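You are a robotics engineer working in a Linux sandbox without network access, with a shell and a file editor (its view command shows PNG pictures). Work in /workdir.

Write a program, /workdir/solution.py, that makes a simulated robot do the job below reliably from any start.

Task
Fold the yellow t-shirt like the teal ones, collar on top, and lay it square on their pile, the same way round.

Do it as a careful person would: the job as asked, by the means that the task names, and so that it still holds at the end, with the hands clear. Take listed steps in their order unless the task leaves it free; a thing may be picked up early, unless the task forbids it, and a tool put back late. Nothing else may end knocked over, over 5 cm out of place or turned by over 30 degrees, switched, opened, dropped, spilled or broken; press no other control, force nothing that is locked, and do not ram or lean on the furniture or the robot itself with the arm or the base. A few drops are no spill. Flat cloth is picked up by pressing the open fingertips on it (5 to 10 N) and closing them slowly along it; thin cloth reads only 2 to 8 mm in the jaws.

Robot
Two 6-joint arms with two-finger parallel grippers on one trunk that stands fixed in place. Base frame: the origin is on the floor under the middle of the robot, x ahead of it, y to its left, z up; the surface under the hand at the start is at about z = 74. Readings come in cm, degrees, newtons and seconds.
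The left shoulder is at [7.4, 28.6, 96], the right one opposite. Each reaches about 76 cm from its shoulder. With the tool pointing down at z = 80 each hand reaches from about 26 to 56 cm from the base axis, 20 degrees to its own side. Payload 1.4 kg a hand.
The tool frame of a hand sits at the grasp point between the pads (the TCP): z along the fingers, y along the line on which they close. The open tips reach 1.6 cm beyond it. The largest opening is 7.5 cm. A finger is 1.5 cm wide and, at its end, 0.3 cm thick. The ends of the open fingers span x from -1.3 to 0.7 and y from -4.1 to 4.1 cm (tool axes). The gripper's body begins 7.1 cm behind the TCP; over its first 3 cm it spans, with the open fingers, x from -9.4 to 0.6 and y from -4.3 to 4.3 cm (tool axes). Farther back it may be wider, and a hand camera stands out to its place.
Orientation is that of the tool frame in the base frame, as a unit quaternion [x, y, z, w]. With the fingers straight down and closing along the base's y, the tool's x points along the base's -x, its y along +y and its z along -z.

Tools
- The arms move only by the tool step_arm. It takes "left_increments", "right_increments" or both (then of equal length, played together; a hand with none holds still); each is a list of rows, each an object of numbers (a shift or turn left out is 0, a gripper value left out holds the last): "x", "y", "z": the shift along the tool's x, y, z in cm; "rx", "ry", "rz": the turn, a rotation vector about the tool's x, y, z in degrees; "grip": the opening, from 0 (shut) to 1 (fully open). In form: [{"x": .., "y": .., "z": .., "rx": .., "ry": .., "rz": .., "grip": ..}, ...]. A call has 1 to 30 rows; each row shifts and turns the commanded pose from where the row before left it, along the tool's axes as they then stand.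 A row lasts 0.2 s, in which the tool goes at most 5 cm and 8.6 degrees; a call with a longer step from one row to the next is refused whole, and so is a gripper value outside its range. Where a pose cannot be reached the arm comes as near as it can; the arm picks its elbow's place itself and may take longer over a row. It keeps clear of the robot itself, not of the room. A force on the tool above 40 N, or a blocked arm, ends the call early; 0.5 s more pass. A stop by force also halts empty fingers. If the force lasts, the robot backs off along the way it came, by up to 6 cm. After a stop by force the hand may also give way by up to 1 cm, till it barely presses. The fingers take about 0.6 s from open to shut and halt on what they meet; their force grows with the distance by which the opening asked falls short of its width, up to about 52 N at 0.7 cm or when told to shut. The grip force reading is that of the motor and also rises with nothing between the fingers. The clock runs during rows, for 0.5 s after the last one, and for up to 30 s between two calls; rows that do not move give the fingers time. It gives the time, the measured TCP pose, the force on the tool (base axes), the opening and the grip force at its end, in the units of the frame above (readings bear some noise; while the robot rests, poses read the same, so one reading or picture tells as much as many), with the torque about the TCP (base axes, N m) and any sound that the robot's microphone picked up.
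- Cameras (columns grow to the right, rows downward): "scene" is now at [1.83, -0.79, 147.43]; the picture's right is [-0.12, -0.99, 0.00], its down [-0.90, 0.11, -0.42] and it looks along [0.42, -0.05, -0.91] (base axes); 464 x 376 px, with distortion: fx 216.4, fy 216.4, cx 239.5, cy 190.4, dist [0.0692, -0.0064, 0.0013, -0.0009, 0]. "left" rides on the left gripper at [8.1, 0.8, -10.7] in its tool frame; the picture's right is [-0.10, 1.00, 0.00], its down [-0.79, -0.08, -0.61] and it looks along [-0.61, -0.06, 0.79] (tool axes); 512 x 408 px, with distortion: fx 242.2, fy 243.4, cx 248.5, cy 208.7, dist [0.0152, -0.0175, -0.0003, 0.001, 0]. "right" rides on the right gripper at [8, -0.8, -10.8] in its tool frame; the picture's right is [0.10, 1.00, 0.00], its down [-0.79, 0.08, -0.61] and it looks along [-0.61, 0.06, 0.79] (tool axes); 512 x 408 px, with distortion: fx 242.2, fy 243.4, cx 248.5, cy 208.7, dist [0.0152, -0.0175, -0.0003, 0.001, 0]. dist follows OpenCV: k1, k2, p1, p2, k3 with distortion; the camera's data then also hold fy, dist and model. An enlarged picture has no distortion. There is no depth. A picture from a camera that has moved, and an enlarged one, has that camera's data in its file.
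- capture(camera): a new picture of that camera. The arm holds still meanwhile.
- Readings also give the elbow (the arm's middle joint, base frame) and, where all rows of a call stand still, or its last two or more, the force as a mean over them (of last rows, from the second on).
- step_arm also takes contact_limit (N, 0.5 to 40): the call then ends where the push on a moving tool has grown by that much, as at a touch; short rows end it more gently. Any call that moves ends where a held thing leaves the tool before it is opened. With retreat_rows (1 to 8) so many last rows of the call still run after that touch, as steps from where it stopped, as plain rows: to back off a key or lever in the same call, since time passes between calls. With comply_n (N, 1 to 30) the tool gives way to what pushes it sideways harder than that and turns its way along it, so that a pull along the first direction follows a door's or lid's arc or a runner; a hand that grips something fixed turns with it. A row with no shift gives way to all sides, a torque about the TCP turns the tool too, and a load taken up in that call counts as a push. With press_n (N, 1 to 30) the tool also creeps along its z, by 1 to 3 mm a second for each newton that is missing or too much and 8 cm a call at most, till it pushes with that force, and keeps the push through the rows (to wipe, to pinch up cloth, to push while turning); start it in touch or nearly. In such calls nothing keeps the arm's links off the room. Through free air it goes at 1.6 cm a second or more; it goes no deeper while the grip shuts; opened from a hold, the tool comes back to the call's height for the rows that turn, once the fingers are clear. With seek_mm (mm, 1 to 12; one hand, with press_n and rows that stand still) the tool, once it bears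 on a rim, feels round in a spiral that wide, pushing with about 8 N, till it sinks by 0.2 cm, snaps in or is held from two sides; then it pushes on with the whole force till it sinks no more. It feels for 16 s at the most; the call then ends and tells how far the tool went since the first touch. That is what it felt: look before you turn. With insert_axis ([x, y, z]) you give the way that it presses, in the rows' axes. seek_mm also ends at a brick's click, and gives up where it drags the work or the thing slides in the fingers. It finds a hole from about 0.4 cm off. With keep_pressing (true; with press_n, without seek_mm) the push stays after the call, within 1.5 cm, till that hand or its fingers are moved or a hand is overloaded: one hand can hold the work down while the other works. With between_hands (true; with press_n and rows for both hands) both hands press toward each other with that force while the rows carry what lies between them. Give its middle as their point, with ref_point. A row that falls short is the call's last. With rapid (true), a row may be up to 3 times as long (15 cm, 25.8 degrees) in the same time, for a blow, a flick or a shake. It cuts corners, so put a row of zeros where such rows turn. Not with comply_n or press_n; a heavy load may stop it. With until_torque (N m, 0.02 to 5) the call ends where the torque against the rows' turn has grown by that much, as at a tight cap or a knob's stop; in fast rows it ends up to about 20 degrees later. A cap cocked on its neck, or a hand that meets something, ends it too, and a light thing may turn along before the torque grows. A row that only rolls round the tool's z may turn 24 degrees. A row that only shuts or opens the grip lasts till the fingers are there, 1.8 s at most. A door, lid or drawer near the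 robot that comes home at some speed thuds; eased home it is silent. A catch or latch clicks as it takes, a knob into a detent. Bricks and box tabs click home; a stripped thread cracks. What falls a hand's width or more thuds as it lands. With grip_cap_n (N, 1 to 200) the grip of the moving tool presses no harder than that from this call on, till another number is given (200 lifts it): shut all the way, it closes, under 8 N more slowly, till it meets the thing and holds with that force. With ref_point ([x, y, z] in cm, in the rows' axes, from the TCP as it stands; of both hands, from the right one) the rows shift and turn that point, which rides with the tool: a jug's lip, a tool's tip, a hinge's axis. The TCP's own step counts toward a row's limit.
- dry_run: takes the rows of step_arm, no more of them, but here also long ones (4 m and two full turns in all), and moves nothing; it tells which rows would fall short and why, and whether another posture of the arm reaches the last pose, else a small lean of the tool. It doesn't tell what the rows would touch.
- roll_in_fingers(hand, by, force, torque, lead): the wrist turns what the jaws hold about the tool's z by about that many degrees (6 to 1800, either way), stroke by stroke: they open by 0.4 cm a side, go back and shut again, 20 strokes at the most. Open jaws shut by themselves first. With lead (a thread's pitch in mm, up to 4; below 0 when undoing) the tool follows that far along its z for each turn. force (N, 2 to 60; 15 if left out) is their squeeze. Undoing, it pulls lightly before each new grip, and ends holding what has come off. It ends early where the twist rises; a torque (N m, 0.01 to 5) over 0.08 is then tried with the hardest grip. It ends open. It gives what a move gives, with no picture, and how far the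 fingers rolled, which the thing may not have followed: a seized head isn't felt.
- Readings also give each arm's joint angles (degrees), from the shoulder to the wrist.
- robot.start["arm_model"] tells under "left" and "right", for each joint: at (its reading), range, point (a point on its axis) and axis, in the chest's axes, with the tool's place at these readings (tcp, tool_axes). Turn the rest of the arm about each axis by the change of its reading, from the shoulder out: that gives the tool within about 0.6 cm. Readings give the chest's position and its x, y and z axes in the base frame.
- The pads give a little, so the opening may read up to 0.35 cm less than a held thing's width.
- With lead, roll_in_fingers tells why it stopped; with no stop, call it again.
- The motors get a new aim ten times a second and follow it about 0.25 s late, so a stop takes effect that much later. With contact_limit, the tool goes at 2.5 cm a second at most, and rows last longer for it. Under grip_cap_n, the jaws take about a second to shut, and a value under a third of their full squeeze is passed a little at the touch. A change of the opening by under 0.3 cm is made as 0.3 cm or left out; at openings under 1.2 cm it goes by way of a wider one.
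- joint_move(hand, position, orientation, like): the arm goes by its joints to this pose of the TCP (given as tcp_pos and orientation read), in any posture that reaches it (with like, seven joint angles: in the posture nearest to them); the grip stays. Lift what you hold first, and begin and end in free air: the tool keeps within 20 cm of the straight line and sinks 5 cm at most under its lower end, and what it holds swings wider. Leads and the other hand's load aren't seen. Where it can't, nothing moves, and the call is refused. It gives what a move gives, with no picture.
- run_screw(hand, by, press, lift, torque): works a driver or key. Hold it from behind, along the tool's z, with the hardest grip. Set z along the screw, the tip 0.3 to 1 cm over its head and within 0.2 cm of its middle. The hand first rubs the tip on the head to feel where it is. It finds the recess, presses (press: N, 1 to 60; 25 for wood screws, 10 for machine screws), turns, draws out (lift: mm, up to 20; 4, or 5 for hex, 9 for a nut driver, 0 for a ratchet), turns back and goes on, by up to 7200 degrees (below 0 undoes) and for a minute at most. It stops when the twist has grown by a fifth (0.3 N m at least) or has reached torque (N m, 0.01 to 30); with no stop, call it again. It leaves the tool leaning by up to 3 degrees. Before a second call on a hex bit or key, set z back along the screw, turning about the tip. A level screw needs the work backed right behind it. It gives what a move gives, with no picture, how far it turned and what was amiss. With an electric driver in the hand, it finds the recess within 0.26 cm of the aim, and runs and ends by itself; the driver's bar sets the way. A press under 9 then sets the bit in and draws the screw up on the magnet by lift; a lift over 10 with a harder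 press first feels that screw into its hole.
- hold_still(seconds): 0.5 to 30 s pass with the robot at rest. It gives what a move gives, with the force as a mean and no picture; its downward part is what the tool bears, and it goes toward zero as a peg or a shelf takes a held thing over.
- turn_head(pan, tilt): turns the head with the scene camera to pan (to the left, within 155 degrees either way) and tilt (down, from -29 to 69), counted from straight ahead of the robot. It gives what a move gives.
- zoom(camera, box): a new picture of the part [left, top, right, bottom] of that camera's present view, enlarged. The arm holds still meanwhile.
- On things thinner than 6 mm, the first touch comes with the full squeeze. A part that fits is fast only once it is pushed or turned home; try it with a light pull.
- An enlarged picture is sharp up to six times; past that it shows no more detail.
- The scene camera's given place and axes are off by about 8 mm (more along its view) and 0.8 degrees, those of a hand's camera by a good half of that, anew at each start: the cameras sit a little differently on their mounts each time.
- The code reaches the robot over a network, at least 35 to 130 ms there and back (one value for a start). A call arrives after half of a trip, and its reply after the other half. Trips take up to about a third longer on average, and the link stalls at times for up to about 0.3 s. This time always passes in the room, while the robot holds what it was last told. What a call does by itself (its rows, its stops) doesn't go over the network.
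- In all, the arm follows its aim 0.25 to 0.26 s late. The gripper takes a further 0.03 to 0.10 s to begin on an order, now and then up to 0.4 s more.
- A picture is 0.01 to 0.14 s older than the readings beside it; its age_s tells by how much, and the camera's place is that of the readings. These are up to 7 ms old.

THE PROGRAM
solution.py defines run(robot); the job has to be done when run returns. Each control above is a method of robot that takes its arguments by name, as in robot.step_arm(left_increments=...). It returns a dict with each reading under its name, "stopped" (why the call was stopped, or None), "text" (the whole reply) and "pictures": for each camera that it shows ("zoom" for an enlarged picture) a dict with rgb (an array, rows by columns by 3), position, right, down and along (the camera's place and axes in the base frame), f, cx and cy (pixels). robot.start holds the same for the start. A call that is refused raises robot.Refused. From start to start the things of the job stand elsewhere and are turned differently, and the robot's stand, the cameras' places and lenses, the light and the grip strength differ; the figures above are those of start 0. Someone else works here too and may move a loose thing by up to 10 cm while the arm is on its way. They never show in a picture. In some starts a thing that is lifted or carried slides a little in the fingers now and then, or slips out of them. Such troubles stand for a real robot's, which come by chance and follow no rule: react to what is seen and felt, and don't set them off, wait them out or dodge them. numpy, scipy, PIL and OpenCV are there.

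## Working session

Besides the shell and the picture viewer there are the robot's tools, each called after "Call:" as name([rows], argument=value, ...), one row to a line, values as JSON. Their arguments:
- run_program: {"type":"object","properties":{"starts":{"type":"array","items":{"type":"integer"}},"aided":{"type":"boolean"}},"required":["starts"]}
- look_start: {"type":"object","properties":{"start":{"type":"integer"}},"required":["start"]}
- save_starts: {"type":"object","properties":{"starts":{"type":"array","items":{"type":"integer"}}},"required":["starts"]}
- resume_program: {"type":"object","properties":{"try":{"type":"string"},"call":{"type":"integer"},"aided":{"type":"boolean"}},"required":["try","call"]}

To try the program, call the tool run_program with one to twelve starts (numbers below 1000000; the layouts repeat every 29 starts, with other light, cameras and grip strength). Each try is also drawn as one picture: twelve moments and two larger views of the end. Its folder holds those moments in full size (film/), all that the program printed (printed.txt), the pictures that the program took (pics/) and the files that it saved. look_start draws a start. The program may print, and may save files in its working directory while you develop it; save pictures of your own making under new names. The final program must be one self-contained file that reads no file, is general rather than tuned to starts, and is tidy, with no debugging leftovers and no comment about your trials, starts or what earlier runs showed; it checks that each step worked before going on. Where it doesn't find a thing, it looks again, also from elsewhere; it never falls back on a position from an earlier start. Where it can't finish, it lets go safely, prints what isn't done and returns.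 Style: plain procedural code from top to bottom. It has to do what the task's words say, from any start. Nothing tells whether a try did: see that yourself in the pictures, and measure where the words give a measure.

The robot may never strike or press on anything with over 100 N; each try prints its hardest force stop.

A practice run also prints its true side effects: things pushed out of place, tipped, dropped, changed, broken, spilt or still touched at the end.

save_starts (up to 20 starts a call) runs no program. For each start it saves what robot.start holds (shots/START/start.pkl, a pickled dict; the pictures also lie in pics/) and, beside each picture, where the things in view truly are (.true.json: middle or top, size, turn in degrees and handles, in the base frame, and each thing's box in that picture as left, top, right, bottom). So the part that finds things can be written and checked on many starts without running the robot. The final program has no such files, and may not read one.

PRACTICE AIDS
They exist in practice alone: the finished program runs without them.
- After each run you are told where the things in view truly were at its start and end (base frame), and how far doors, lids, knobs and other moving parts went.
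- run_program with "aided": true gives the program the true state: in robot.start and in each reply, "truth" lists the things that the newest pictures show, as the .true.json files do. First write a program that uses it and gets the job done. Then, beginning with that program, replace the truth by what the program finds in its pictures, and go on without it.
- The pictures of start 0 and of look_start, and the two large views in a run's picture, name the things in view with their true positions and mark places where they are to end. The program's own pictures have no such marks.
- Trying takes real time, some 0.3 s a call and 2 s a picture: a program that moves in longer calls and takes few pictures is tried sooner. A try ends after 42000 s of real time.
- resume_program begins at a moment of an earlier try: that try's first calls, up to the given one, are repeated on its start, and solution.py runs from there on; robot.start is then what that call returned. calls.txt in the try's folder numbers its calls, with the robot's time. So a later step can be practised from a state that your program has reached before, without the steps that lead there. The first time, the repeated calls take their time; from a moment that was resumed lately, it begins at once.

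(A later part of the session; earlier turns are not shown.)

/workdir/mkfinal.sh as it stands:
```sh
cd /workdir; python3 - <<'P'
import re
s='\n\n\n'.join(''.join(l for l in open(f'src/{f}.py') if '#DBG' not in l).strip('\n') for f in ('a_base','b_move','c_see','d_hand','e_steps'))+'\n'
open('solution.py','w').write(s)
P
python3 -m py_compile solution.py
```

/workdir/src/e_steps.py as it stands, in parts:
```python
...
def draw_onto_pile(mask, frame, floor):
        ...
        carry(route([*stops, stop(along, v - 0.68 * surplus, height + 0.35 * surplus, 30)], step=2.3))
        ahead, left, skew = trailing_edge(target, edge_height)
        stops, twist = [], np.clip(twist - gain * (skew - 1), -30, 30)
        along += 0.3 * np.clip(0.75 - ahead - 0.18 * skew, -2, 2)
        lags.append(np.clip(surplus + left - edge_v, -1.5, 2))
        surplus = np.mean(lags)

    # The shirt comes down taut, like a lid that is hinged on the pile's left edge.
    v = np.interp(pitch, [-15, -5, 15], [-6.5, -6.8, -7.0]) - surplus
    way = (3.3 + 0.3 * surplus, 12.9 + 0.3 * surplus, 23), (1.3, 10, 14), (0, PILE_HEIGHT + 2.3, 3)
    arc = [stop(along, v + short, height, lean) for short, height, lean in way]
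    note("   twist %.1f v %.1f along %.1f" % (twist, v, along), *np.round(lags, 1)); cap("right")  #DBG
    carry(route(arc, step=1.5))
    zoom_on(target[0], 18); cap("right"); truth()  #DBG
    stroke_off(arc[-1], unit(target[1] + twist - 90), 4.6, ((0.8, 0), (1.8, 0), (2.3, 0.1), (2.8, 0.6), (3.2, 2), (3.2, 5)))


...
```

View /workdir/pics/a.png

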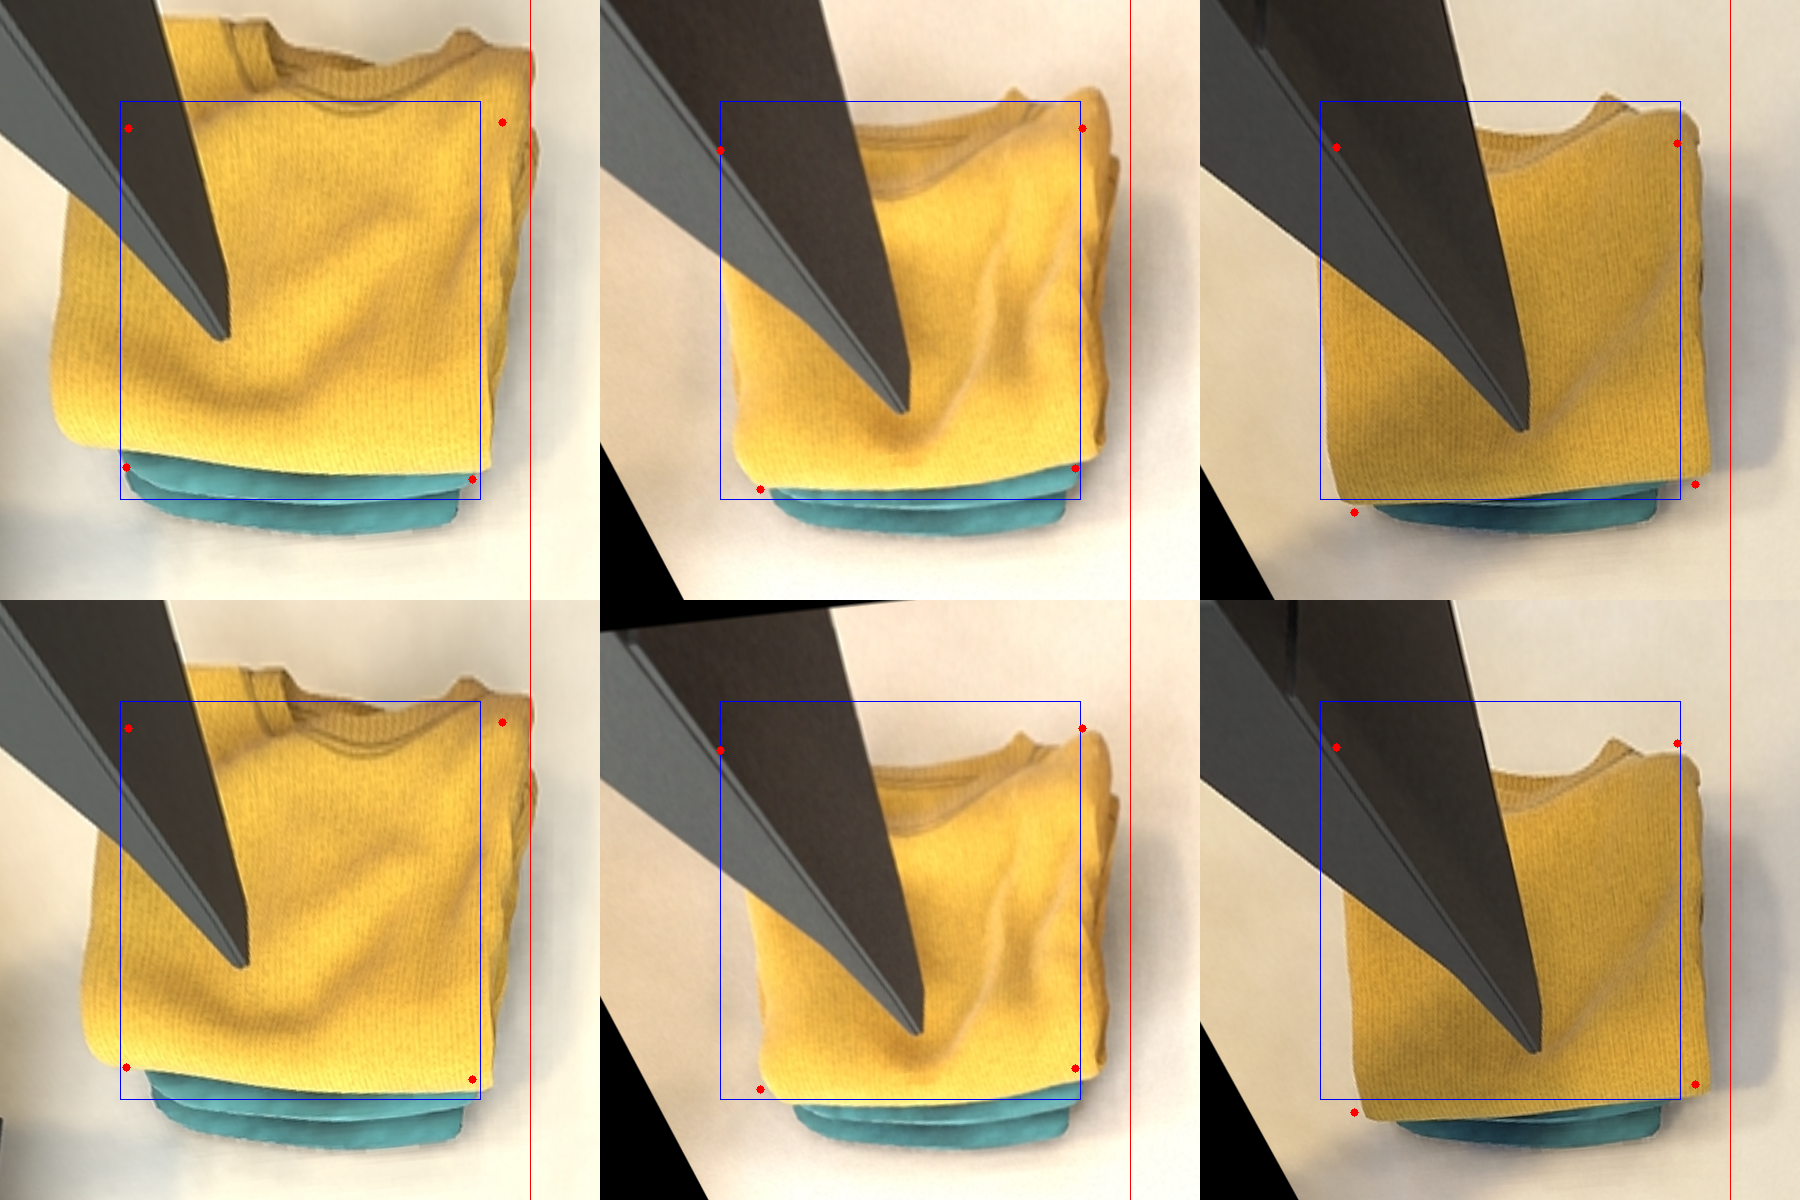

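```bash
cd /workdir; sed -i 's/\[-6.5, -6.8, -7.0\]/[-6.3, -6.55, -6.75]/' src/e_steps.py; sh mkfinal.sh; diff solution.py old/solution_058.py; grep -n "DBG\|note(\|truth\|keep(" solution.py; cp solution.py old/solution_063.py; cp -r src old/src_063
```

```text
774c774
<     v = np.interp(pitch, [-15, -5, 15], [-6.3, -6.55, -6.75]) - surplus
---
>     v = np.interp(pitch, [-15, -5, 15], [-6.5, -6.8, -7.0]) - surplus
```

Call:
run_program(starts=[369,370,371,372,373,374,375,376,377,378,379,380])

```text
start 369: the program ran to its end; ended at 157 s after 124 calls; force stops 0; side effects: none; picture: runs/063_start369/film.png
truly, at the start (base frame, cm): yellow t-shirt middle [39.1, -7.9, 74.2], its own corners (two of the hem, then the upper outer ends) [[19.3, -23.9, 74.2], [17.9, 6.2, 74.2], [48.1, 15.6, 74.3], [50.2, -30.4, 74.3]], the middle of its top edge [57.1, -7.1, 74.2], 100% lying open; folded teal t-shirt middle [28.8, -51.5, 77.0], turned -85.0 degrees; folded teal t-shirt middle [28.2, -51.0, 75.0], turned -88.0 degrees
truly, at the end (base frame, cm): yellow t-shirt middle [28.0, -51.2, 79.3], its own corners (two of the hem, then the upper outer ends) [[35.0, -45.2, 78.6], [34.0, -57.7, 78.7], [31.6, -47.1, 79.4], [31.2, -52.2, 79.1]], the middle of its top edge [38.3, -51.2, 78.2], 29% lying open; folded teal t-shirt middle [28.8, -51.6, 77.0], turned -85.0 degrees; folded teal t-shirt middle [28.2, -51.0, 75.0], turned -88.0 degrees

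start 370: the program ran to its end; ended at 159 s after 123 calls; force stops 0; side effects: none; picture: runs/063_start370/film.png
truly, at the start (base frame, cm): yellow t-shirt middle [39.4, 7.5, 74.2], its own corners (two of the hem, then the upper outer ends) [[16.7, -4.0, 74.2], [21.7, 25.7, 74.2], [53.2, 28.5, 74.3], [45.5, -16.9, 74.3]], the middle of its top edge [57.1, 4.5, 74.2], 100% lying open; folded teal t-shirt middle [27.2, -39.6, 77.0], turned -95.0 degrees; folded teal t-shirt middle [26.5, -39.1, 75.0], turned -98.0 degrees
truly, at the end (base frame, cm): yellow t-shirt middle [26.8, -39.2, 79.5], its own corners (two of the hem, then the upper outer ends) [[34.7, -34.2, 78.6], [32.1, -46.0, 78.6], [30.4, -35.4, 79.8], [30.5, -40.9, 78.6]], the middle of its top edge [36.0, -41.5, 78.2], 27% lying open; folded teal t-shirt middle [27.2, -39.7, 77.0], turned -95.0 degrees; folded teal t-shirt middle [26.5, -39.1, 75.0], turned -98.0 degrees

start 371: the program ran to its end; ended at 155 s after 122 calls; force stops 0; side effects: none; picture: runs/063_start371/film.png
truly, at the start (base frame, cm): yellow t-shirt middle [40.9, 0.1, 74.2], its own corners (two of the hem, then the upper outer ends) [[18.0, -11.1, 74.2], [23.4, 18.6, 74.2], [54.9, 21.0, 74.3], [46.7, -24.4, 74.3]], the middle of its top edge [58.6, -3.1, 74.2], 100% lying open; folded teal t-shirt middle [27.0, -42.8, 77.0], turned -93.0 degrees; folded teal t-shirt middle [26.4, -42.3, 75.0], turned -96.0 degrees
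truly, at the end (base frame, cm): yellow t-shirt middle [26.5, -41.8, 79.4], its own corners (two of the hem, then the upper outer ends) [[34.8, -38.1, 78.6], [32.6, -48.4, 78.6], [30.1, -37.5, 80.9], [27.1, -39.5, 78.6]], the middle of its top edge [35.9, -43.0, 78.3], 27% lying open; folded teal t-shirt middle [26.9, -44.1, 77.0], turned -95.0 degrees; folded teal t-shirt middle [26.4, -42.4, 75.0], turned -96.0 degrees

start 372: the program ran to its end; ended at 159 s after 124 calls; force stops 0; side effects: none; picture: runs/063_start372/film.png
truly, at the start (base frame, cm): yellow t-shirt middle [38.7, 7.2, 74.2], its own corners (two of the hem, then the upper outer ends) [[19.8, -9.8, 74.2], [16.8, 20.1, 74.2], [46.4, 31.2, 74.3], [51.1, -14.7, 74.3]], the middle of its top edge [56.6, 9.0, 74.2], 100% lying open; folded teal t-shirt middle [31.6, -41.0, 77.0], turned -85.0 degrees; folded teal t-shirt middle [30.9, -40.4, 75.0], turned -87.0 degrees
truly, at the end (base frame, cm): yellow t-shirt middle [30.4, -40.3, 79.4], its own corners (two of the hem, then the upper outer ends) [[37.4, -34.2, 78.6], [37.6, -46.2, 78.7], [33.0, -35.8, 80.9], [30.6, -32.5, 79.1]], the middle of its top edge [40.0, -39.8, 78.3], 26% lying open; folded teal t-shirt middle [31.7, -42.5, 77.0], turned -85.0 degrees; folded teal t-shirt middle [31.0, -40.6, 75.0], turned -87.0 degrees

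start 373: the program ran to its end; ended at 160 s after 124 calls; force stops 0; side effects: none; picture: runs/063_start373/film.png
truly, at the start (base frame, cm): yellow t-shirt middle [51.4, 8.6, 74.2], its own corners (two of the hem, then the upper outer ends) [[29.7, -4.7, 74.2], [32.2, 25.3, 74.2], [63.3, 30.8, 74.3], [59.6, -15.1, 74.3]], the middle of its top edge [69.3, 7.2, 74.2], 100% lying open; folded teal t-shirt middle [44.9, -40.9, 77.0], turned -73.0 degrees; folded teal t-shirt middle [44.1, -40.2, 75.0], turned -75.0 degrees
truly, at the end (base frame, cm): yellow t-shirt middle [44.2, -41.1, 79.4], its own corners (two of the hem, then the upper outer ends) [[49.2, -34.7, 78.6], [51.7, -44.6, 78.6], [45.9, -36.5, 79.9], [43.3, -34.3, 79.4]], the middle of its top edge [53.6, -39.8, 78.2], 30% lying open; folded teal t-shirt middle [44.9, -40.9, 77.0], turned -73.0 degrees; folded teal t-shirt middle [44.1, -40.2, 75.0], turned -75.0 degrees

start 374: the program ran to its end; ended at 153 s after 123 calls; force stops 0; side effects: none; picture: runs/063_start374/film.png
truly, at the start (base frame, cm): yellow t-shirt middle [40.6, 8.9, 74.2], its own corners (two of the hem, then the upper outer ends) [[23.8, -10.2, 74.2], [17.3, 19.2, 74.2], [45.5, 33.5, 74.3], [55.4, -11.4, 74.3]], the middle of its top edge [58.2, 12.8, 74.2], 100% lying open; folded teal t-shirt middle [26.3, -28.8, 77.0], turned -87.0 degrees; folded teal t-shirt middle [25.7, -28.4, 75.0], turned -90.0 degrees
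truly, at the end (base frame, cm): yellow t-shirt middle [26.3, -28.6, 79.3], its own corners (two of the hem, then the upper outer ends) [[33.3, -22.2, 78.6], [34.5, -36.7, 79.7], [28.5, -24.4, 80.2], [27.8, -27.7, 78.6]], the middle of its top edge [35.9, -27.8, 78.2], 29% lying open; folded teal t-shirt middle [26.3, -28.8, 77.0], turned -87.0 degrees; folded teal t-shirt middle [25.7, -28.4, 75.0], turned -90.0 degrees

start 375: the program ran to its end; ended at 139 s after 112 calls; force stops 0; side effects: none; picture: runs/063_start375/film.png
truly, at the start (base frame, cm): yellow t-shirt middle [43.2, 0.5, 74.2], its own corners (two of the hem, then the upper outer ends) [[22.8, -14.8, 74.2], [22.5, 15.3, 74.2], [53.1, 23.6, 74.3], [53.5, -22.4, 74.3]], the middle of its top edge [61.2, 0.7, 74.2], 100% lying open; folded teal t-shirt middle [40.6, -44.7, 77.0], turned -52.0 degrees; folded teal t-shirt middle [39.6, -45.3, 75.0], turned -55.0 degrees
truly, at the end (base frame, cm): yellow t-shirt middle [40.3, -43.6, 79.4], its own corners (two of the hem, then the upper outer ends) [[43.1, -34.7, 78.6], [48.6, -42.0, 78.5], [40.2, -38.7, 80.1], [38.4, -38.6, 79.3]], the middle of its top edge [47.2, -39.0, 78.5], 27% lying open; folded teal t-shirt middle [40.6, -44.7, 77.0], turned -52.0 degrees; folded teal t-shirt middle [39.6, -45.3, 75.0], turned -55.0 degrees

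start 376: the program ran to its end; ended at 149 s after 121 calls; force stops 0; side effects: none; picture: runs/063_start376/film.png
truly, at the start (base frame, cm): yellow t-shirt middle [40.1, 0.4, 74.2], its own corners (two of the hem, then the upper outer ends) [[17.6, -11.5, 74.2], [22.0, 18.3, 74.2], [53.4, 21.7, 74.3], [46.7, -23.8, 74.3]], the middle of its top edge [57.9, -2.2, 74.2], 100% lying open; folded teal t-shirt middle [30.4, -46.1, 77.0], turned -116.0 degrees; folded teal t-shirt middle [29.6, -45.5, 75.0], turned -119.0 degrees
truly, at the end (base frame, cm): yellow t-shirt middle [29.1, -45.5, 79.4], its own corners (two of the hem, then the upper outer ends) [[39.0, -45.0, 78.7], [32.0, -54.0, 78.6], [33.8, -43.1, 80.4], [32.4, -43.4, 78.6]], the middle of its top edge [37.4, -50.1, 78.3], 28% lying open; folded teal t-shirt middle [30.4, -46.1, 77.0], turned -116.0 degrees; folded teal t-shirt middle [29.6, -45.5, 75.0], turned -119.0 degrees

start 377: the program ran to its end; ended at 147 s after 121 calls; force stops 0; side effects: none; picture: runs/063_start377/film.png
truly, at the start (base frame, cm): yellow t-shirt middle [38.7, -2.0, 74.2], its own corners (two of the hem, then the upper outer ends) [[19.0, -18.1, 74.2], [17.4, 11.9, 74.2], [47.5, 21.5, 74.3], [50.0, -24.4, 74.3]], the middle of its top edge [56.7, -1.0, 74.2], 100% lying open; folded teal t-shirt middle [31.7, -46.2, 77.0], turned -122.0 degrees; folded teal t-shirt middle [30.9, -45.1, 75.0], turned -125.0 degrees
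truly, at the end (base frame, cm): yellow t-shirt middle [30.8, -45.3, 79.4], its own corners (two of the hem, then the upper outer ends) [[39.7, -46.3, 78.7], [33.2, -54.0, 78.6], [35.8, -44.9, 80.4], [32.1, -45.7, 78.5]], the middle of its top edge [39.2, -50.1, 78.5], 28% lying open; folded teal t-shirt middle [31.7, -46.2, 77.0], turned -122.0 degrees; folded teal t-shirt middle [30.9, -45.1, 75.0], turned -125.0 degrees

start 378: the program ran to its end; ended at 162 s after 134 calls; force stops 0; side effects: none; picture: runs/063_start378/film.png
truly, at the start (base frame, cm): yellow t-shirt middle [50.5, 0.8, 74.2], its own corners (two of the hem, then the upper outer ends) [[27.2, -9.6, 74.2], [33.7, 19.9, 74.2], [65.3, 21.1, 74.3], [55.4, -23.9, 74.3]], the middle of its top edge [68.1, -3.1, 74.2], 100% lying open; folded teal t-shirt middle [42.3, -39.5, 77.0], turned -100.0 degrees; folded teal t-shirt middle [41.6, -39.0, 75.0], turned -102.0 degrees
truly, at the end (base frame, cm): yellow t-shirt middle [41.9, -38.7, 79.3], its own corners (two of the hem, then the upper outer ends) [[50.2, -36.1, 78.9], [47.3, -46.5, 78.9], [45.5, -36.6, 79.3], [44.5, -40.0, 79.1]], the middle of its top edge [51.2, -41.5, 78.2], 31% lying open; folded teal t-shirt middle [42.3, -39.5, 77.0], turned -100.0 degrees; folded teal t-shirt middle [41.6, -39.0, 75.0], turned -102.0 degrees

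start 379: the program ran to its end; ended at 156 s after 123 calls; force stops 0; side effects: none; picture: runs/063_start379/film.png
truly, at the start (base frame, cm): yellow t-shirt middle [41.2, -5.8, 74.2], its own corners (two of the hem, then the upper outer ends) [[20.8, -21.0, 74.2], [20.6, 9.1, 74.2], [51.1, 17.3, 74.3], [51.4, -28.7, 74.3]], the middle of its top edge [59.2, -5.7, 74.2], 100% lying open; folded teal t-shirt middle [36.0, -45.9, 77.0], turned -106.0 degrees; folded teal t-shirt middle [35.2, -45.4, 75.0], turned -109.0 degrees
truly, at the end (base frame, cm): yellow t-shirt middle [34.7, -45.2, 79.5], its own corners (two of the hem, then the upper outer ends) [[43.9, -42.4, 78.7], [38.9, -53.9, 78.6], [38.1, -43.5, 79.9], [36.4, -38.8, 79.3]], the middle of its top edge [43.5, -48.7, 78.3], 27% lying open; folded teal t-shirt middle [36.0, -45.9, 77.0], turned -106.0 degrees; folded teal t-shirt middle [35.2, -45.4, 75.0], turned -109.0 degrees

start 380: the program ran to its end; ended at 155 s after 122 calls; force stops 0; side effects: none; picture: runs/063_start380/film.png
truly, at the start (base frame, cm): yellow t-shirt middle [41.1, 6.2, 74.2], its own corners (two of the hem, then the upper outer ends) [[19.5, -7.3, 74.2], [21.8, 22.8, 74.2], [52.9, 28.5, 74.3], [49.5, -17.5, 74.3]], the middle of its top edge [59.0, 4.9, 74.2], 100% lying open; folded teal t-shirt middle [33.9, -37.9, 77.0], turned -111.0 degrees; folded teal t-shirt middle [33.1, -37.3, 75.0], turned -114.0 degrees
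truly, at the end (base frame, cm): yellow t-shirt middle [33.8, -36.8, 79.5], its own corners (two of the hem, then the upper outer ends) [[43.5, -35.2, 78.7], [36.5, -46.3, 78.6], [37.7, -35.5, 80.7], [36.7, -30.6, 79.6]], the middle of its top edge [42.1, -40.7, 78.3], 27% lying open; folded teal t-shirt middle [33.9, -37.9, 77.0], turned -111.0 degrees; folded teal t-shirt middle [33.1, -37.3, 75.0], turned -114.0 degrees
```

```bash
cd /workdir; cat runs/063_start3*/printed.txt; python3 dev/m.py 063_start369:28.8,-51.6,-85 063_start370:27.2,-39.7,-95 063_start371:26.9,-44.1,-95 063_start372:31.7,-42.5,-85 063_start373:44.9,-40.9,-73 063_start374:26.3,-28.8,-87 063_start375:40.6,-44.7,-52 063_start376:30.4,-46.1,-116 063_start377:31.7,-46.2,-122 063_start378:42.3,-39.5,-100 063_start379:36.0,-45.9,-106 063_start380:33.9,-37.9,-111
```

```text
063_start369 cam [ 0.6  0.3  0.6 -0.4  0.   0.6] 
   outer u -9.1..10.5 (19.6) v -10.2..9.6 (19.8) | median u -8.3..9.8 (18.1) v -9.8..9.4 (19.2) | turn -3 fill 0.84
063_start370 cam [ 0.8 -0.1 -0.1 -0.4 -0.2  0.4] 
   outer u -8.8..10.3 (19.1) v -10.0..9.3 (19.3) | median u -8.0..9.4 (17.4) v -9.6..9.2 (18.8) | turn 2 fill 0.87
063_start371 cam [ 0.1  0.5  0.9 -0.6  0.8  0.9] 
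   outer u -8.9..10.3 (19.2) v -7.4..10.2 (17.6) | median u -8.6..9.5 (18.1) v -7.3..10.1 (17.4) | turn 0 fill 0.90
063_start372 cam [-0.2 -0.3  0.9 -0.   0.3  0.2] 
   outer u -9.9..9.2 (19.1) v -7.7..10.3 (18.0) | median u -9.6..8.4 (18.1) v -7.6..10.2 (17.9) | turn 1 fill 0.91
063_start373 cam [-0.3 -0.1  0.6 -0.2 -0.5  0.5] 
   outer u -9.7..9.2 (18.9) v -11.0..9.2 (20.2) | median u -9.6..8.2 (17.9) v -10.7..9.1 (19.8) | turn -1 fill 0.89
063_start374 cam [ 0.6 -0.3  0.3 -0.8 -0.2  0.4] 
   outer u -7.9..10.8 (18.7) v -10.8..9.0 (19.8) | median u -7.8..9.8 (17.6) v -10.0..8.9 (18.9) | turn -2 fill 0.87
063_start375 cam [-0.4  0.5  0.7 -0.7  1.2 -0.6] 
   outer u -9.2..9.1 (18.3) v -9.9..10.2 (20.1) | median u -9.1..8.6 (17.7) v -9.7..10.1 (19.8) | turn -1 fill 0.91
063_start376 cam [ 0.  -0.1  1.8 -0.3 -0.2 -0.2] 
   outer u -9.6..9.2 (18.8) v -9.4..8.7 (18.1) | median u -9.4..8.6 (17.9) v -9.4..8.6 (18.0) | turn -1 fill 0.91
063_start377 cam [ 0.6 -0.2 -1.1 -0.1  0.3 -0.5] 
   outer u -9.7..10.1 (19.8) v -9.4..8.1 (17.5) | median u -9.4..9.5 (18.9) v -9.2..8.1 (17.4) | turn -0 fill 0.91
063_start378 cam [-0.3  0.2  1.1 -0.7 -0.3 -0.3] 
   outer u -9.4..9.9 (19.2) v -10.3..10.2 (20.5) | median u -9.2..8.6 (17.8) v -9.7..9.9 (19.6) | turn -4 fill 0.91
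063_start379 cam [-0.3  0.2  0.2 -0.1  0.7  0.3] 
   outer u -10.3..8.6 (18.9) v -10.4..8.4 (18.7) | median u -10.0..7.6 (17.7) v -9.6..8.2 (17.8) | turn -2 fill 0.88
063_start380 cam [-0.4  0.1  2.  -0.2 -0.4 -0.4] 
   outer u -8.5..10.5 (19.0) v -8.9..9.7 (18.6) | median u -8.3..9.6 (17.9) v -8.1..9.6 (17.7) | turn -3 fill 0.87
```

View /workdir/pics/a.png

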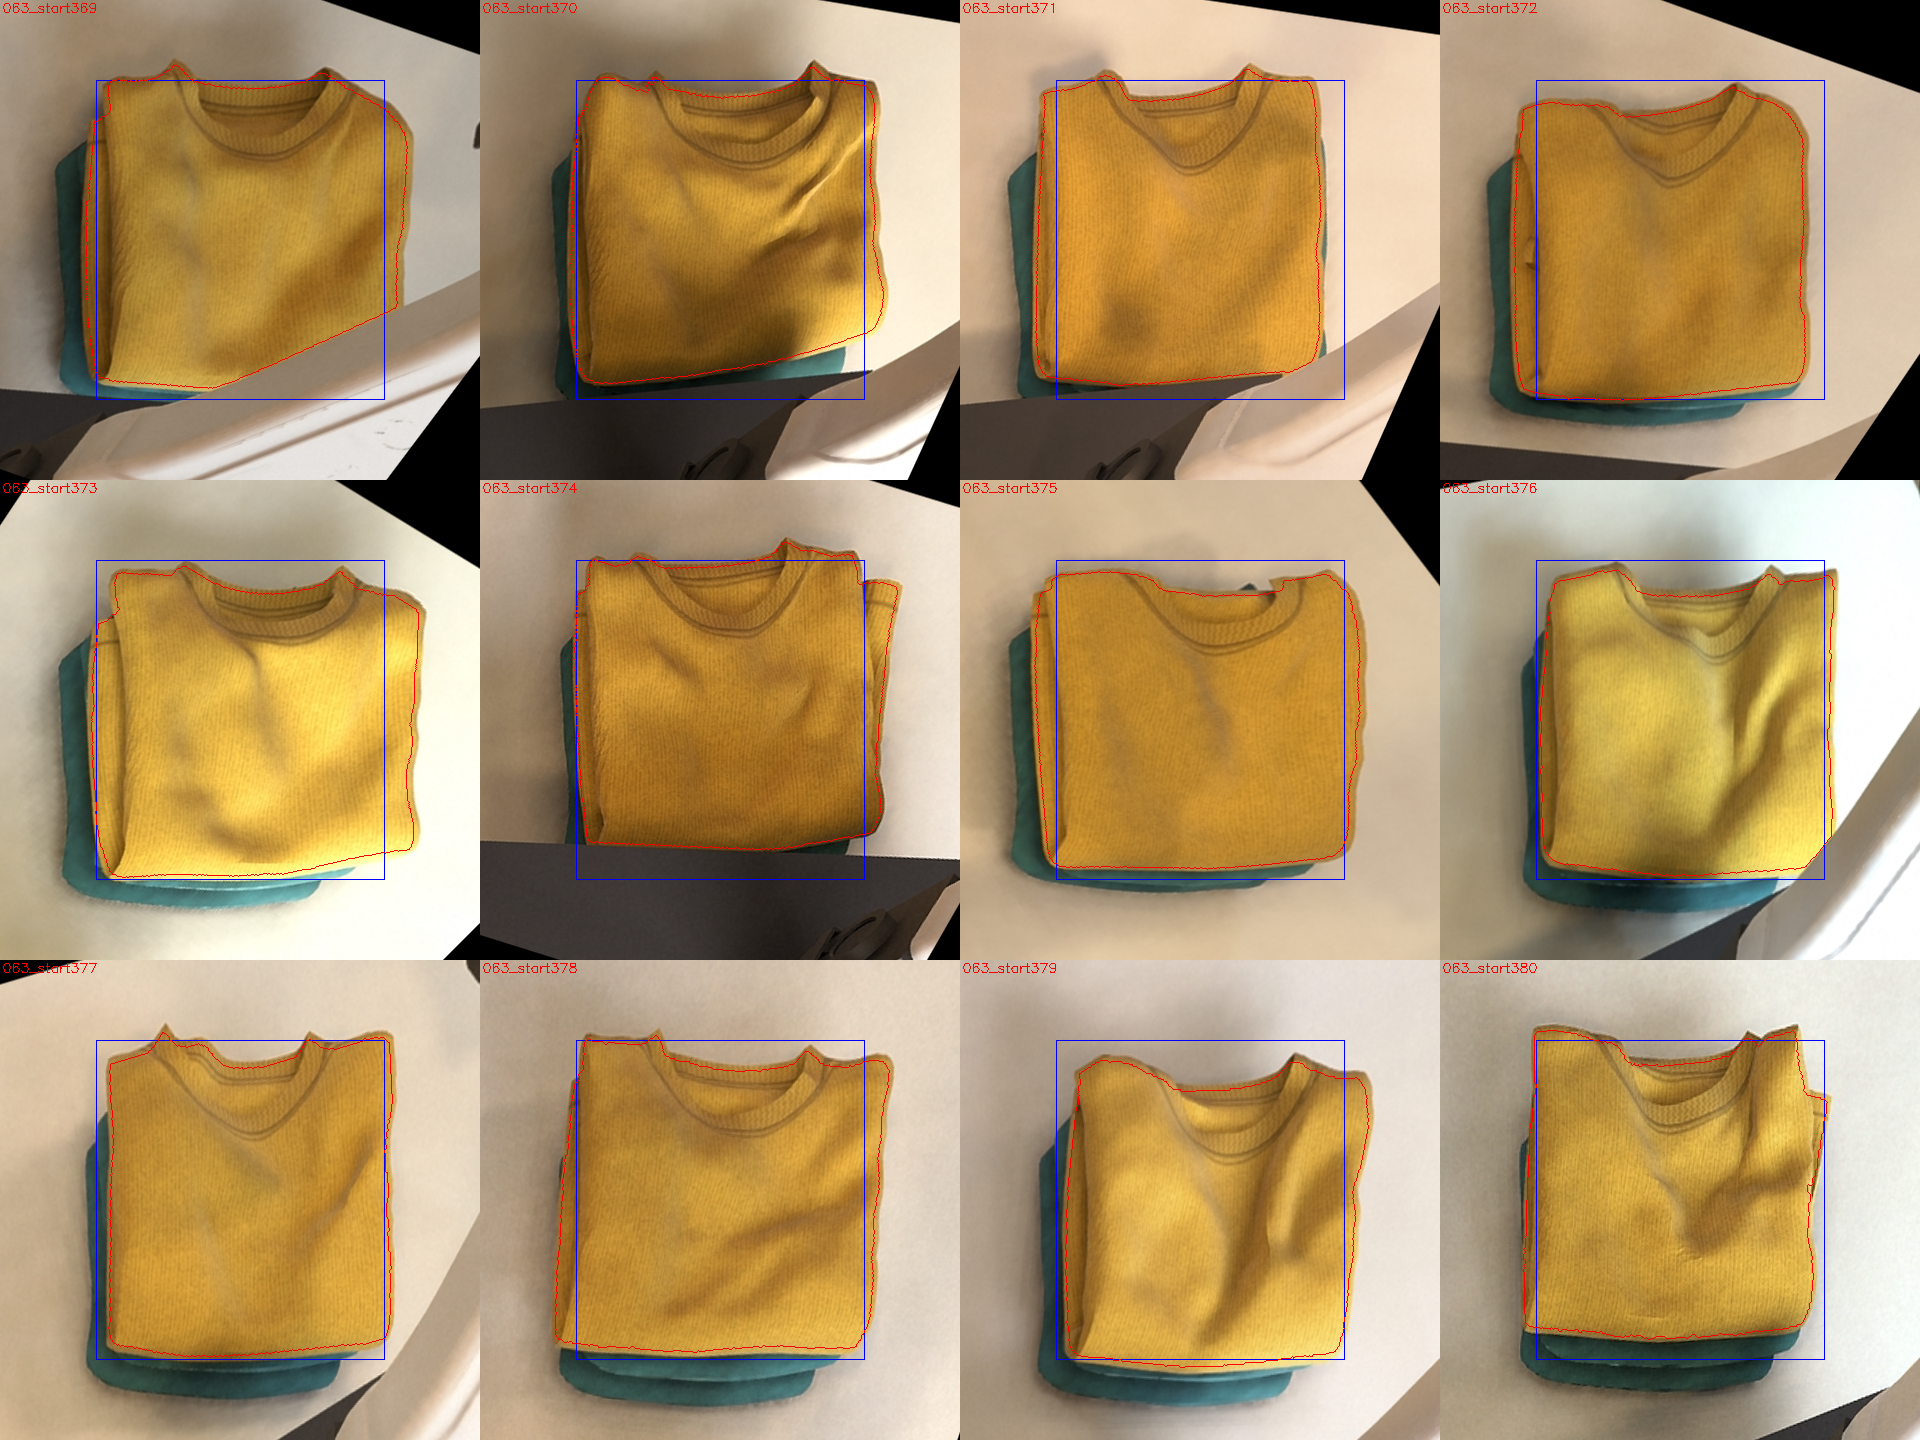

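Call:
run_program(starts=[381,382,383,384,385,386,387,388,389,390,391,392])

```text
start 381: the program ran to its end; ended at 156 s after 124 calls; force stops 0; side effects: none; picture: runs/064_start381/film.png
truly, at the start (base frame, cm): yellow t-shirt middle [41.0, 9.3, 74.2], its own corners (two of the hem, then the upper outer ends) [[19.1, -3.6, 74.2], [22.1, 26.4, 74.2], [53.3, 31.2, 74.3], [48.7, -14.6, 74.3]], the middle of its top edge [58.9, 7.5, 74.2], 100% lying open; folded teal t-shirt middle [33.3, -35.0, 77.0], turned -92.0 degrees; folded teal t-shirt middle [32.7, -34.6, 75.0], turned -95.0 degrees
truly, at the end (base frame, cm): yellow t-shirt middle [32.2, -35.3, 79.4], its own corners (two of the hem, then the upper outer ends) [[42.3, -31.1, 78.7], [37.9, -43.2, 78.6], [36.7, -33.0, 80.2], [32.3, -34.1, 78.5]], the middle of its top edge [41.6, -35.3, 78.8], 27% lying open; folded teal t-shirt middle [33.3, -35.0, 77.0], turned -92.0 degrees; folded teal t-shirt middle [32.7, -34.6, 75.0], turned -95.0 degrees

start 382: the program ran to its end; ended at 150 s after 123 calls; force stops 0; side effects: none; picture: runs/064_start382/film.png
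truly, at the start (base frame, cm): yellow t-shirt middle [41.9, -0.3, 74.2], its own corners (two of the hem, then the upper outer ends) [[18.2, -9.7, 74.2], [25.8, 19.4, 74.2], [57.5, 19.4, 74.3], [45.8, -25.2, 74.3]], the middle of its top edge [59.3, -4.9, 74.2], 100% lying open; folded teal t-shirt middle [31.3, -44.4, 77.0], turned -92.0 degrees; folded teal t-shirt middle [30.7, -44.0, 75.0], turned -95.0 degrees
truly, at the end (base frame, cm): yellow t-shirt middle [30.2, -43.9, 79.3], its own corners (two of the hem, then the upper outer ends) [[38.3, -39.0, 78.7], [36.0, -50.3, 78.6], [33.7, -39.6, 80.3], [32.6, -43.9, 78.6]], the middle of its top edge [39.8, -45.4, 78.2], 29% lying open; folded teal t-shirt middle [31.3, -44.4, 77.0], turned -92.0 degrees; folded teal t-shirt middle [30.7, -44.0, 75.0], turned -95.0 degrees

start 383: the program ran to its end; ended at 155 s after 122 calls; force stops 0; side effects: none; picture: runs/064_start383/film.png
truly, at the start (base frame, cm): yellow t-shirt middle [50.0, -5.0, 74.2], its own corners (two of the hem, then the upper outer ends) [[27.2, -16.3, 74.2], [32.3, 13.3, 74.2], [63.9, 16.0, 74.3], [56.0, -29.4, 74.3]], the middle of its top edge [67.7, -8.1, 74.2], 100% lying open; folded teal t-shirt middle [44.4, -46.3, 77.0], turned -61.0 degrees; folded teal t-shirt middle [43.5, -46.2, 75.0], turned -63.0 degrees
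truly, at the end (base frame, cm): yellow t-shirt middle [44.5, -46.6, 79.3], its own corners (two of the hem, then the upper outer ends) [[50.3, -37.9, 79.3], [52.8, -49.9, 78.6], [47.1, -41.6, 79.2], [47.1, -47.0, 78.5]], the middle of its top edge [52.9, -42.2, 78.2], 29% lying open; folded teal t-shirt middle [44.4, -46.3, 77.0], turned -61.0 degrees; folded teal t-shirt middle [43.5, -46.2, 75.0], turned -63.0 degrees

start 384: the program ran to its end; ended at 157 s after 123 calls; force stops 0; side effects: none; picture: runs/064_start384/film.png
truly, at the start (base frame, cm): yellow t-shirt middle [45.2, 4.6, 74.2], its own corners (two of the hem, then the upper outer ends) [[21.7, -5.3, 74.2], [28.7, 24.0, 74.2], [60.3, 24.6, 74.3], [49.7, -20.2, 74.3]], the middle of its top edge [62.7, 0.4, 74.2], 100% lying open; folded teal t-shirt middle [34.1, -33.6, 77.0], turned -83.0 degrees; folded teal t-shirt middle [33.5, -32.9, 75.0], turned -85.0 degrees
truly, at the end (base frame, cm): yellow t-shirt middle [33.5, -33.8, 79.4], its own corners (two of the hem, then the upper outer ends) [[40.2, -29.2, 78.8], [40.2, -39.7, 78.6], [35.7, -30.3, 79.3], [32.8, -26.9, 78.9]], the middle of its top edge [43.3, -33.7, 78.2], 28% lying open; folded teal t-shirt middle [34.1, -33.6, 77.0], turned -83.0 degrees; folded teal t-shirt middle [33.5, -32.9, 75.0], turned -85.0 degrees

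start 385: the program ran to its end; ended at 174 s after 138 calls; force stops 0; side effects: none; picture: runs/064_start385/film.png
truly, at the start (base frame, cm): yellow t-shirt middle [52.4, 12.9, 74.2], its own corners (two of the hem, then the upper outer ends) [[30.2, 0.4, 74.2], [33.8, 30.3, 74.2], [65.2, 34.6, 74.3], [59.7, -11.1, 74.3]], the middle of its top edge [70.3, 10.8, 74.2], 100% lying open; folded teal t-shirt middle [46.3, -34.0, 77.0], turned -105.0 degrees; folded teal t-shirt middle [45.5, -33.4, 75.0], turned -108.0 degrees
truly, at the end (base frame, cm): yellow t-shirt middle [46.1, -34.2, 79.4], its own corners (two of the hem, then the upper outer ends) [[53.5, -30.4, 78.6], [50.7, -40.4, 79.6], [49.8, -30.8, 80.6], [51.7, -37.6, 78.7]], the middle of its top edge [55.3, -37.0, 78.2], 28% lying open; folded teal t-shirt middle [46.3, -34.0, 77.0], turned -105.0 degrees; folded teal t-shirt middle [45.5, -33.4, 75.0], turned -108.0 degrees
While folding it in half: the right hand holds no cloth
While letting go: the right hand fell short of its aim

start 386: the program ran to its end; ended at 153 s after 124 calls; force stops 0; side effects: none; picture: runs/064_start386/film.png
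truly, at the start (base frame, cm): yellow t-shirt middle [38.0, 7.5, 74.2], its own corners (two of the hem, then the upper outer ends) [[16.7, -6.5, 74.2], [18.3, 23.5, 74.2], [49.3, 29.9, 74.3], [46.9, -16.0, 74.3]], the middle of its top edge [56.0, 6.5, 74.2], 100% lying open; folded teal t-shirt middle [36.9, -34.3, 77.0], turned -96.0 degrees; folded teal t-shirt middle [36.2, -33.7, 75.0], turned -99.0 degrees
truly, at the end (base frame, cm): yellow t-shirt middle [35.9, -34.1, 79.5], its own corners (two of the hem, then the upper outer ends) [[46.4, -31.9, 78.8], [43.0, -40.1, 78.9], [38.9, -31.3, 80.4], [37.0, -31.3, 78.5]], the middle of its top edge [44.3, -35.1, 78.7], 27% lying open; folded teal t-shirt middle [36.9, -34.3, 77.0], turned -96.0 degrees; folded teal t-shirt middle [36.2, -33.7, 75.0], turned -99.0 degrees

start 387: the program ran to its end; ended at 158 s after 123 calls; force stops 0; side effects: none; picture: runs/064_start387/film.png
truly, at the start (base frame, cm): yellow t-shirt middle [42.3, -2.4, 74.2], its own corners (two of the hem, then the upper outer ends) [[20.9, -16.3, 74.2], [22.7, 13.8, 74.2], [53.7, 20.0, 74.3], [51.0, -26.0, 74.3]], the middle of its top edge [60.3, -3.5, 74.2], 100% lying open; folded teal t-shirt middle [26.2, -49.6, 77.0], turned -89.0 degrees; folded teal t-shirt middle [25.7, -49.1, 75.0], turned -92.0 degrees
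truly, at the end (base frame, cm): yellow t-shirt middle [25.1, -48.4, 79.4], its own corners (two of the hem, then the upper outer ends) [[32.8, -42.4, 78.7], [32.3, -54.1, 79.0], [27.7, -43.6, 80.5], [27.9, -44.4, 78.6]], the middle of its top edge [34.5, -49.6, 78.5], 28% lying open; folded teal t-shirt middle [26.2, -49.6, 77.0], turned -89.0 degrees; folded teal t-shirt middle [25.7, -49.1, 75.0], turned -92.0 degrees

start 388: the program ran to its end; ended at 155 s after 122 calls; force stops 0; side effects: none; picture: runs/064_start388/film.png
truly, at the start (base frame, cm): yellow t-shirt middle [52.8, 6.9, 74.2], its own corners (two of the hem, then the upper outer ends) [[33.2, -9.3, 74.2], [31.5, 20.8, 74.2], [61.6, 30.5, 74.3], [64.2, -15.5, 74.3]], the middle of its top edge [70.8, 7.9, 74.2], 100% lying open; folded teal t-shirt middle [48.8, -38.6, 77.0], turned -93.0 degrees; folded teal t-shirt middle [48.2, -38.1, 75.0], turned -96.0 degrees
truly, at the end (base frame, cm): yellow t-shirt middle [48.3, -38.4, 79.4], its own corners (two of the hem, then the upper outer ends) [[56.6, -33.8, 78.7], [53.4, -45.3, 78.5], [51.9, -34.3, 80.1], [52.1, -39.2, 78.5]], the middle of its top edge [57.3, -40.0, 78.3], 27% lying open; folded teal t-shirt middle [48.8, -38.6, 77.0], turned -93.0 degrees; folded teal t-shirt middle [48.2, -38.1, 75.0], turned -96.0 degrees

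start 389: the program ran to its end; ended at 159 s after 123 calls; force stops 0; side effects: none; picture: runs/064_start389/film.png
truly, at the start (base frame, cm): yellow t-shirt middle [42.2, -2.3, 74.2], its own corners (two of the hem, then the upper outer ends) [[21.5, -17.2, 74.2], [21.8, 13.0, 74.2], [52.5, 20.6, 74.3], [52.0, -25.5, 74.3]], the middle of its top edge [60.2, -2.5, 74.2], 100% lying open; folded teal t-shirt middle [32.2, -47.7, 77.0], turned -86.0 degrees; folded teal t-shirt middle [31.6, -47.3, 75.0], turned -89.0 degrees
truly, at the end (base frame, cm): yellow t-shirt middle [31.0, -46.6, 79.4], its own corners (two of the hem, then the upper outer ends) [[38.4, -41.1, 78.6], [36.8, -53.5, 79.3], [34.1, -42.9, 79.8], [33.6, -45.9, 78.5]], the middle of its top edge [40.8, -47.7, 78.2], 28% lying open; folded teal t-shirt middle [32.2, -47.7, 77.0], turned -86.0 degrees; folded teal t-shirt middle [31.6, -47.3, 75.0], turned -89.0 degrees

start 390: the program ran to its end; ended at 154 s after 124 calls; force stops 0; side effects: none; picture: runs/064_start390/film.png
truly, at the start (base frame, cm): yellow t-shirt middle [39.5, -7.4, 74.2], its own corners (two of the hem, then the upper outer ends) [[17.9, -20.8, 74.2], [20.2, 9.2, 74.2], [51.3, 14.8, 74.3], [47.8, -31.1, 74.3]], the middle of its top edge [57.4, -8.7, 74.2], 100% lying open; folded teal t-shirt middle [38.1, -48.0, 77.0], turned -60.0 degrees; folded teal t-shirt middle [37.2, -47.9, 75.0], turned -63.0 degrees
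truly, at the end (base frame, cm): yellow t-shirt middle [37.7, -48.0, 79.3], its own corners (two of the hem, then the upper outer ends) [[41.6, -40.6, 78.7], [46.1, -50.7, 78.7], [38.8, -43.2, 79.3], [40.9, -48.3, 78.6]], the middle of its top edge [46.3, -43.4, 78.2], 30% lying open; folded teal t-shirt middle [38.1, -48.0, 77.0], turned -60.0 degrees; folded teal t-shirt middle [37.2, -47.9, 75.0], turned -63.0 degrees

start 391: the program ran to its end; ended at 150 s after 122 calls; force stops 0; side effects: none; picture: runs/064_start391/film.png
truly, at the start (base frame, cm): yellow t-shirt middle [40.2, -8.7, 74.2], its own corners (two of the hem, then the upper outer ends) [[17.4, -20.1, 74.2], [22.5, 9.6, 74.2], [54.0, 12.3, 74.3], [46.3, -33.1, 74.3]], the middle of its top edge [57.9, -11.7, 74.2], 100% lying open; folded teal t-shirt middle [28.5, -54.8, 77.0], turned -85.0 degrees; folded teal t-shirt middle [27.9, -54.3, 75.0], turned -88.0 degrees
truly, at the end (base frame, cm): yellow t-shirt middle [28.1, -54.9, 79.3], its own corners (two of the hem, then the upper outer ends) [[35.7, -48.4, 78.7], [34.5, -59.9, 78.6], [31.6, -50.5, 79.3], [32.2, -56.4, 79.5]], the middle of its top edge [37.7, -54.9, 78.2], 29% lying open; folded teal t-shirt middle [28.5, -54.8, 77.0], turned -85.0 degrees; folded teal t-shirt middle [27.9, -54.3, 75.0], turned -88.0 degrees

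start 392: the program ran to its end; ended at 162 s after 123 calls; force stops 0; side effects: none; picture: runs/064_start392/film.png
truly, at the start (base frame, cm): yellow t-shirt middle [39.2, -10.5, 74.2], its own corners (two of the hem, then the upper outer ends) [[17.8, -24.3, 74.2], [19.7, 5.8, 74.2], [50.7, 11.8, 74.3], [47.8, -34.2, 74.3]], the middle of its top edge [57.1, -11.7, 74.2], 100% lying open; folded teal t-shirt middle [38.3, -50.9, 77.0], turned -98.0 degrees; folded teal t-shirt middle [37.6, -50.4, 75.0], turned -100.0 degrees
truly, at the end (base frame, cm): yellow t-shirt middle [37.3, -50.4, 79.4], its own corners (two of the hem, then the upper outer ends) [[45.5, -47.7, 79.0], [42.1, -57.6, 78.7], [41.0, -45.5, 80.1], [39.8, -45.3, 79.4]], the middle of its top edge [46.5, -52.9, 78.2], 27% lying open; folded teal t-shirt middle [38.3, -50.9, 77.0], turned -98.0 degrees; folded teal t-shirt middle [37.6, -50.4, 75.0], turned -100.0 degrees
```

```bash
cd /workdir; python3 dev/m.py 064_start381:33.3,-35.0,-92 064_start382:31.3,-44.4,-92 064_start383:44.4,-46.3,-61 064_start384:34.1,-33.6,-83 064_start385:46.3,-34.0,-105 064_start386:36.9,-34.3,-96 064_start387:26.2,-49.6,-89 064_start388:48.8,-38.6,-93 064_start389:32.2,-47.7,-86 064_start390:38.1,-48.0,-60 064_start391:28.5,-54.8,-85 064_start392:38.3,-50.9,-98
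```

```text
064_start381 cam [-0.   0.   2.2  0.2  0.1 -0.4] 
   outer u -9.5..10.2 (19.8) v -10.1..8.4 (18.5) | median u -9.3..9.2 (18.5) v -9.7..7.8 (17.4) | turn -5 fill 0.89
064_start382 cam [-0.6  0.3  0.2  0.2  0.4 -0.2] 
   outer u -10.2..8.9 (19.2) v -9.8..9.5 (19.2) | median u -9.9..8.1 (18.1) v -9.6..9.4 (19.0) | turn 0 fill 0.90
064_start383 cam [-0.3  0.3  1.7  0.5  0.1 -1. ] 
   outer u -9.1..9.9 (19.0) v -11.5..8.4 (19.9) | median u -8.9..9.1 (17.9) v -10.9..8.3 (19.2) | turn -2 fill 0.88
064_start384 cam [-0.6  0.3  1.6 -0.2  0.  -0.5] 
   outer u -9.2..9.4 (18.7) v -10.8..8.8 (19.6) | median u -8.9..8.8 (17.7) v -10.6..8.5 (19.1) | turn 1 fill 0.88
064_start385 cam [-0.2 -0.3  0.6  1.  -0.5  0.6] 
   outer u -8.6..10.7 (19.3) v -9.4..8.6 (17.9) | median u -8.6..9.7 (18.2) v -9.1..8.2 (17.4) | turn 1 fill 0.90
064_start386 cam [-0.3  0.2 -0.2  0.3  0.3 -0.7] 
   outer u -9.6..9.6 (19.2) v -10.2..8.6 (18.8) | median u -9.4..7.8 (17.2) v -9.4..8.2 (17.6) | turn -4 fill 0.89
064_start387 cam [-0.2  0.1  0.6 -0.3 -0.3  0.8] 
   outer u -7.4..10.4 (17.8) v -8.2..10.4 (18.6) | median u -6.5..9.1 (15.6) v -8.1..10.2 (18.4) | turn 5 fill 0.82
064_start388 cam [-0.   0.3  0.7  0.3 -0.5 -0.6] 
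   outer u -9.1..9.4 (18.4) v -10.1..9.1 (19.1) | median u -8.5..8.9 (17.4) v -9.8..8.9 (18.7) | turn -1 fill 0.86
064_start389 cam [ 0.5 -0.3 -0.7 -0.4 -0.6 -0.4] 
   outer u -9.5..9.2 (18.8) v -9.5..10.4 (19.9) | median u -9.2..8.6 (17.8) v -9.4..10.2 (19.6) | turn 0 fill 0.90
064_start390 cam [-0.   0.2  0.1  0.1  0.2 -0.2] 
   outer u -9.4..10.2 (19.6) v -10.6..8.5 (19.1) | median u -9.3..9.5 (18.8) v -10.1..8.4 (18.5) | turn 0 fill 0.90
064_start391 cam [ 0.7  0.   0.1  0.2 -0.4  1.2] 
   outer u -8.2..10.3 (18.6) v -10.6..8.9 (19.5) | median u -6.2..9.5 (15.7) v -10.0..8.9 (18.9) | turn 3 fill 0.79
064_start392 cam [ 0.1 -0.2 -2.7  0.2 -1.3 -0.3] 
   outer u -10.0..8.6 (18.6) v -8.2..9.5 (17.7) | median u -9.9..7.3 (17.2) v -8.1..9.4 (17.6) | turn 0 fill 0.90
```

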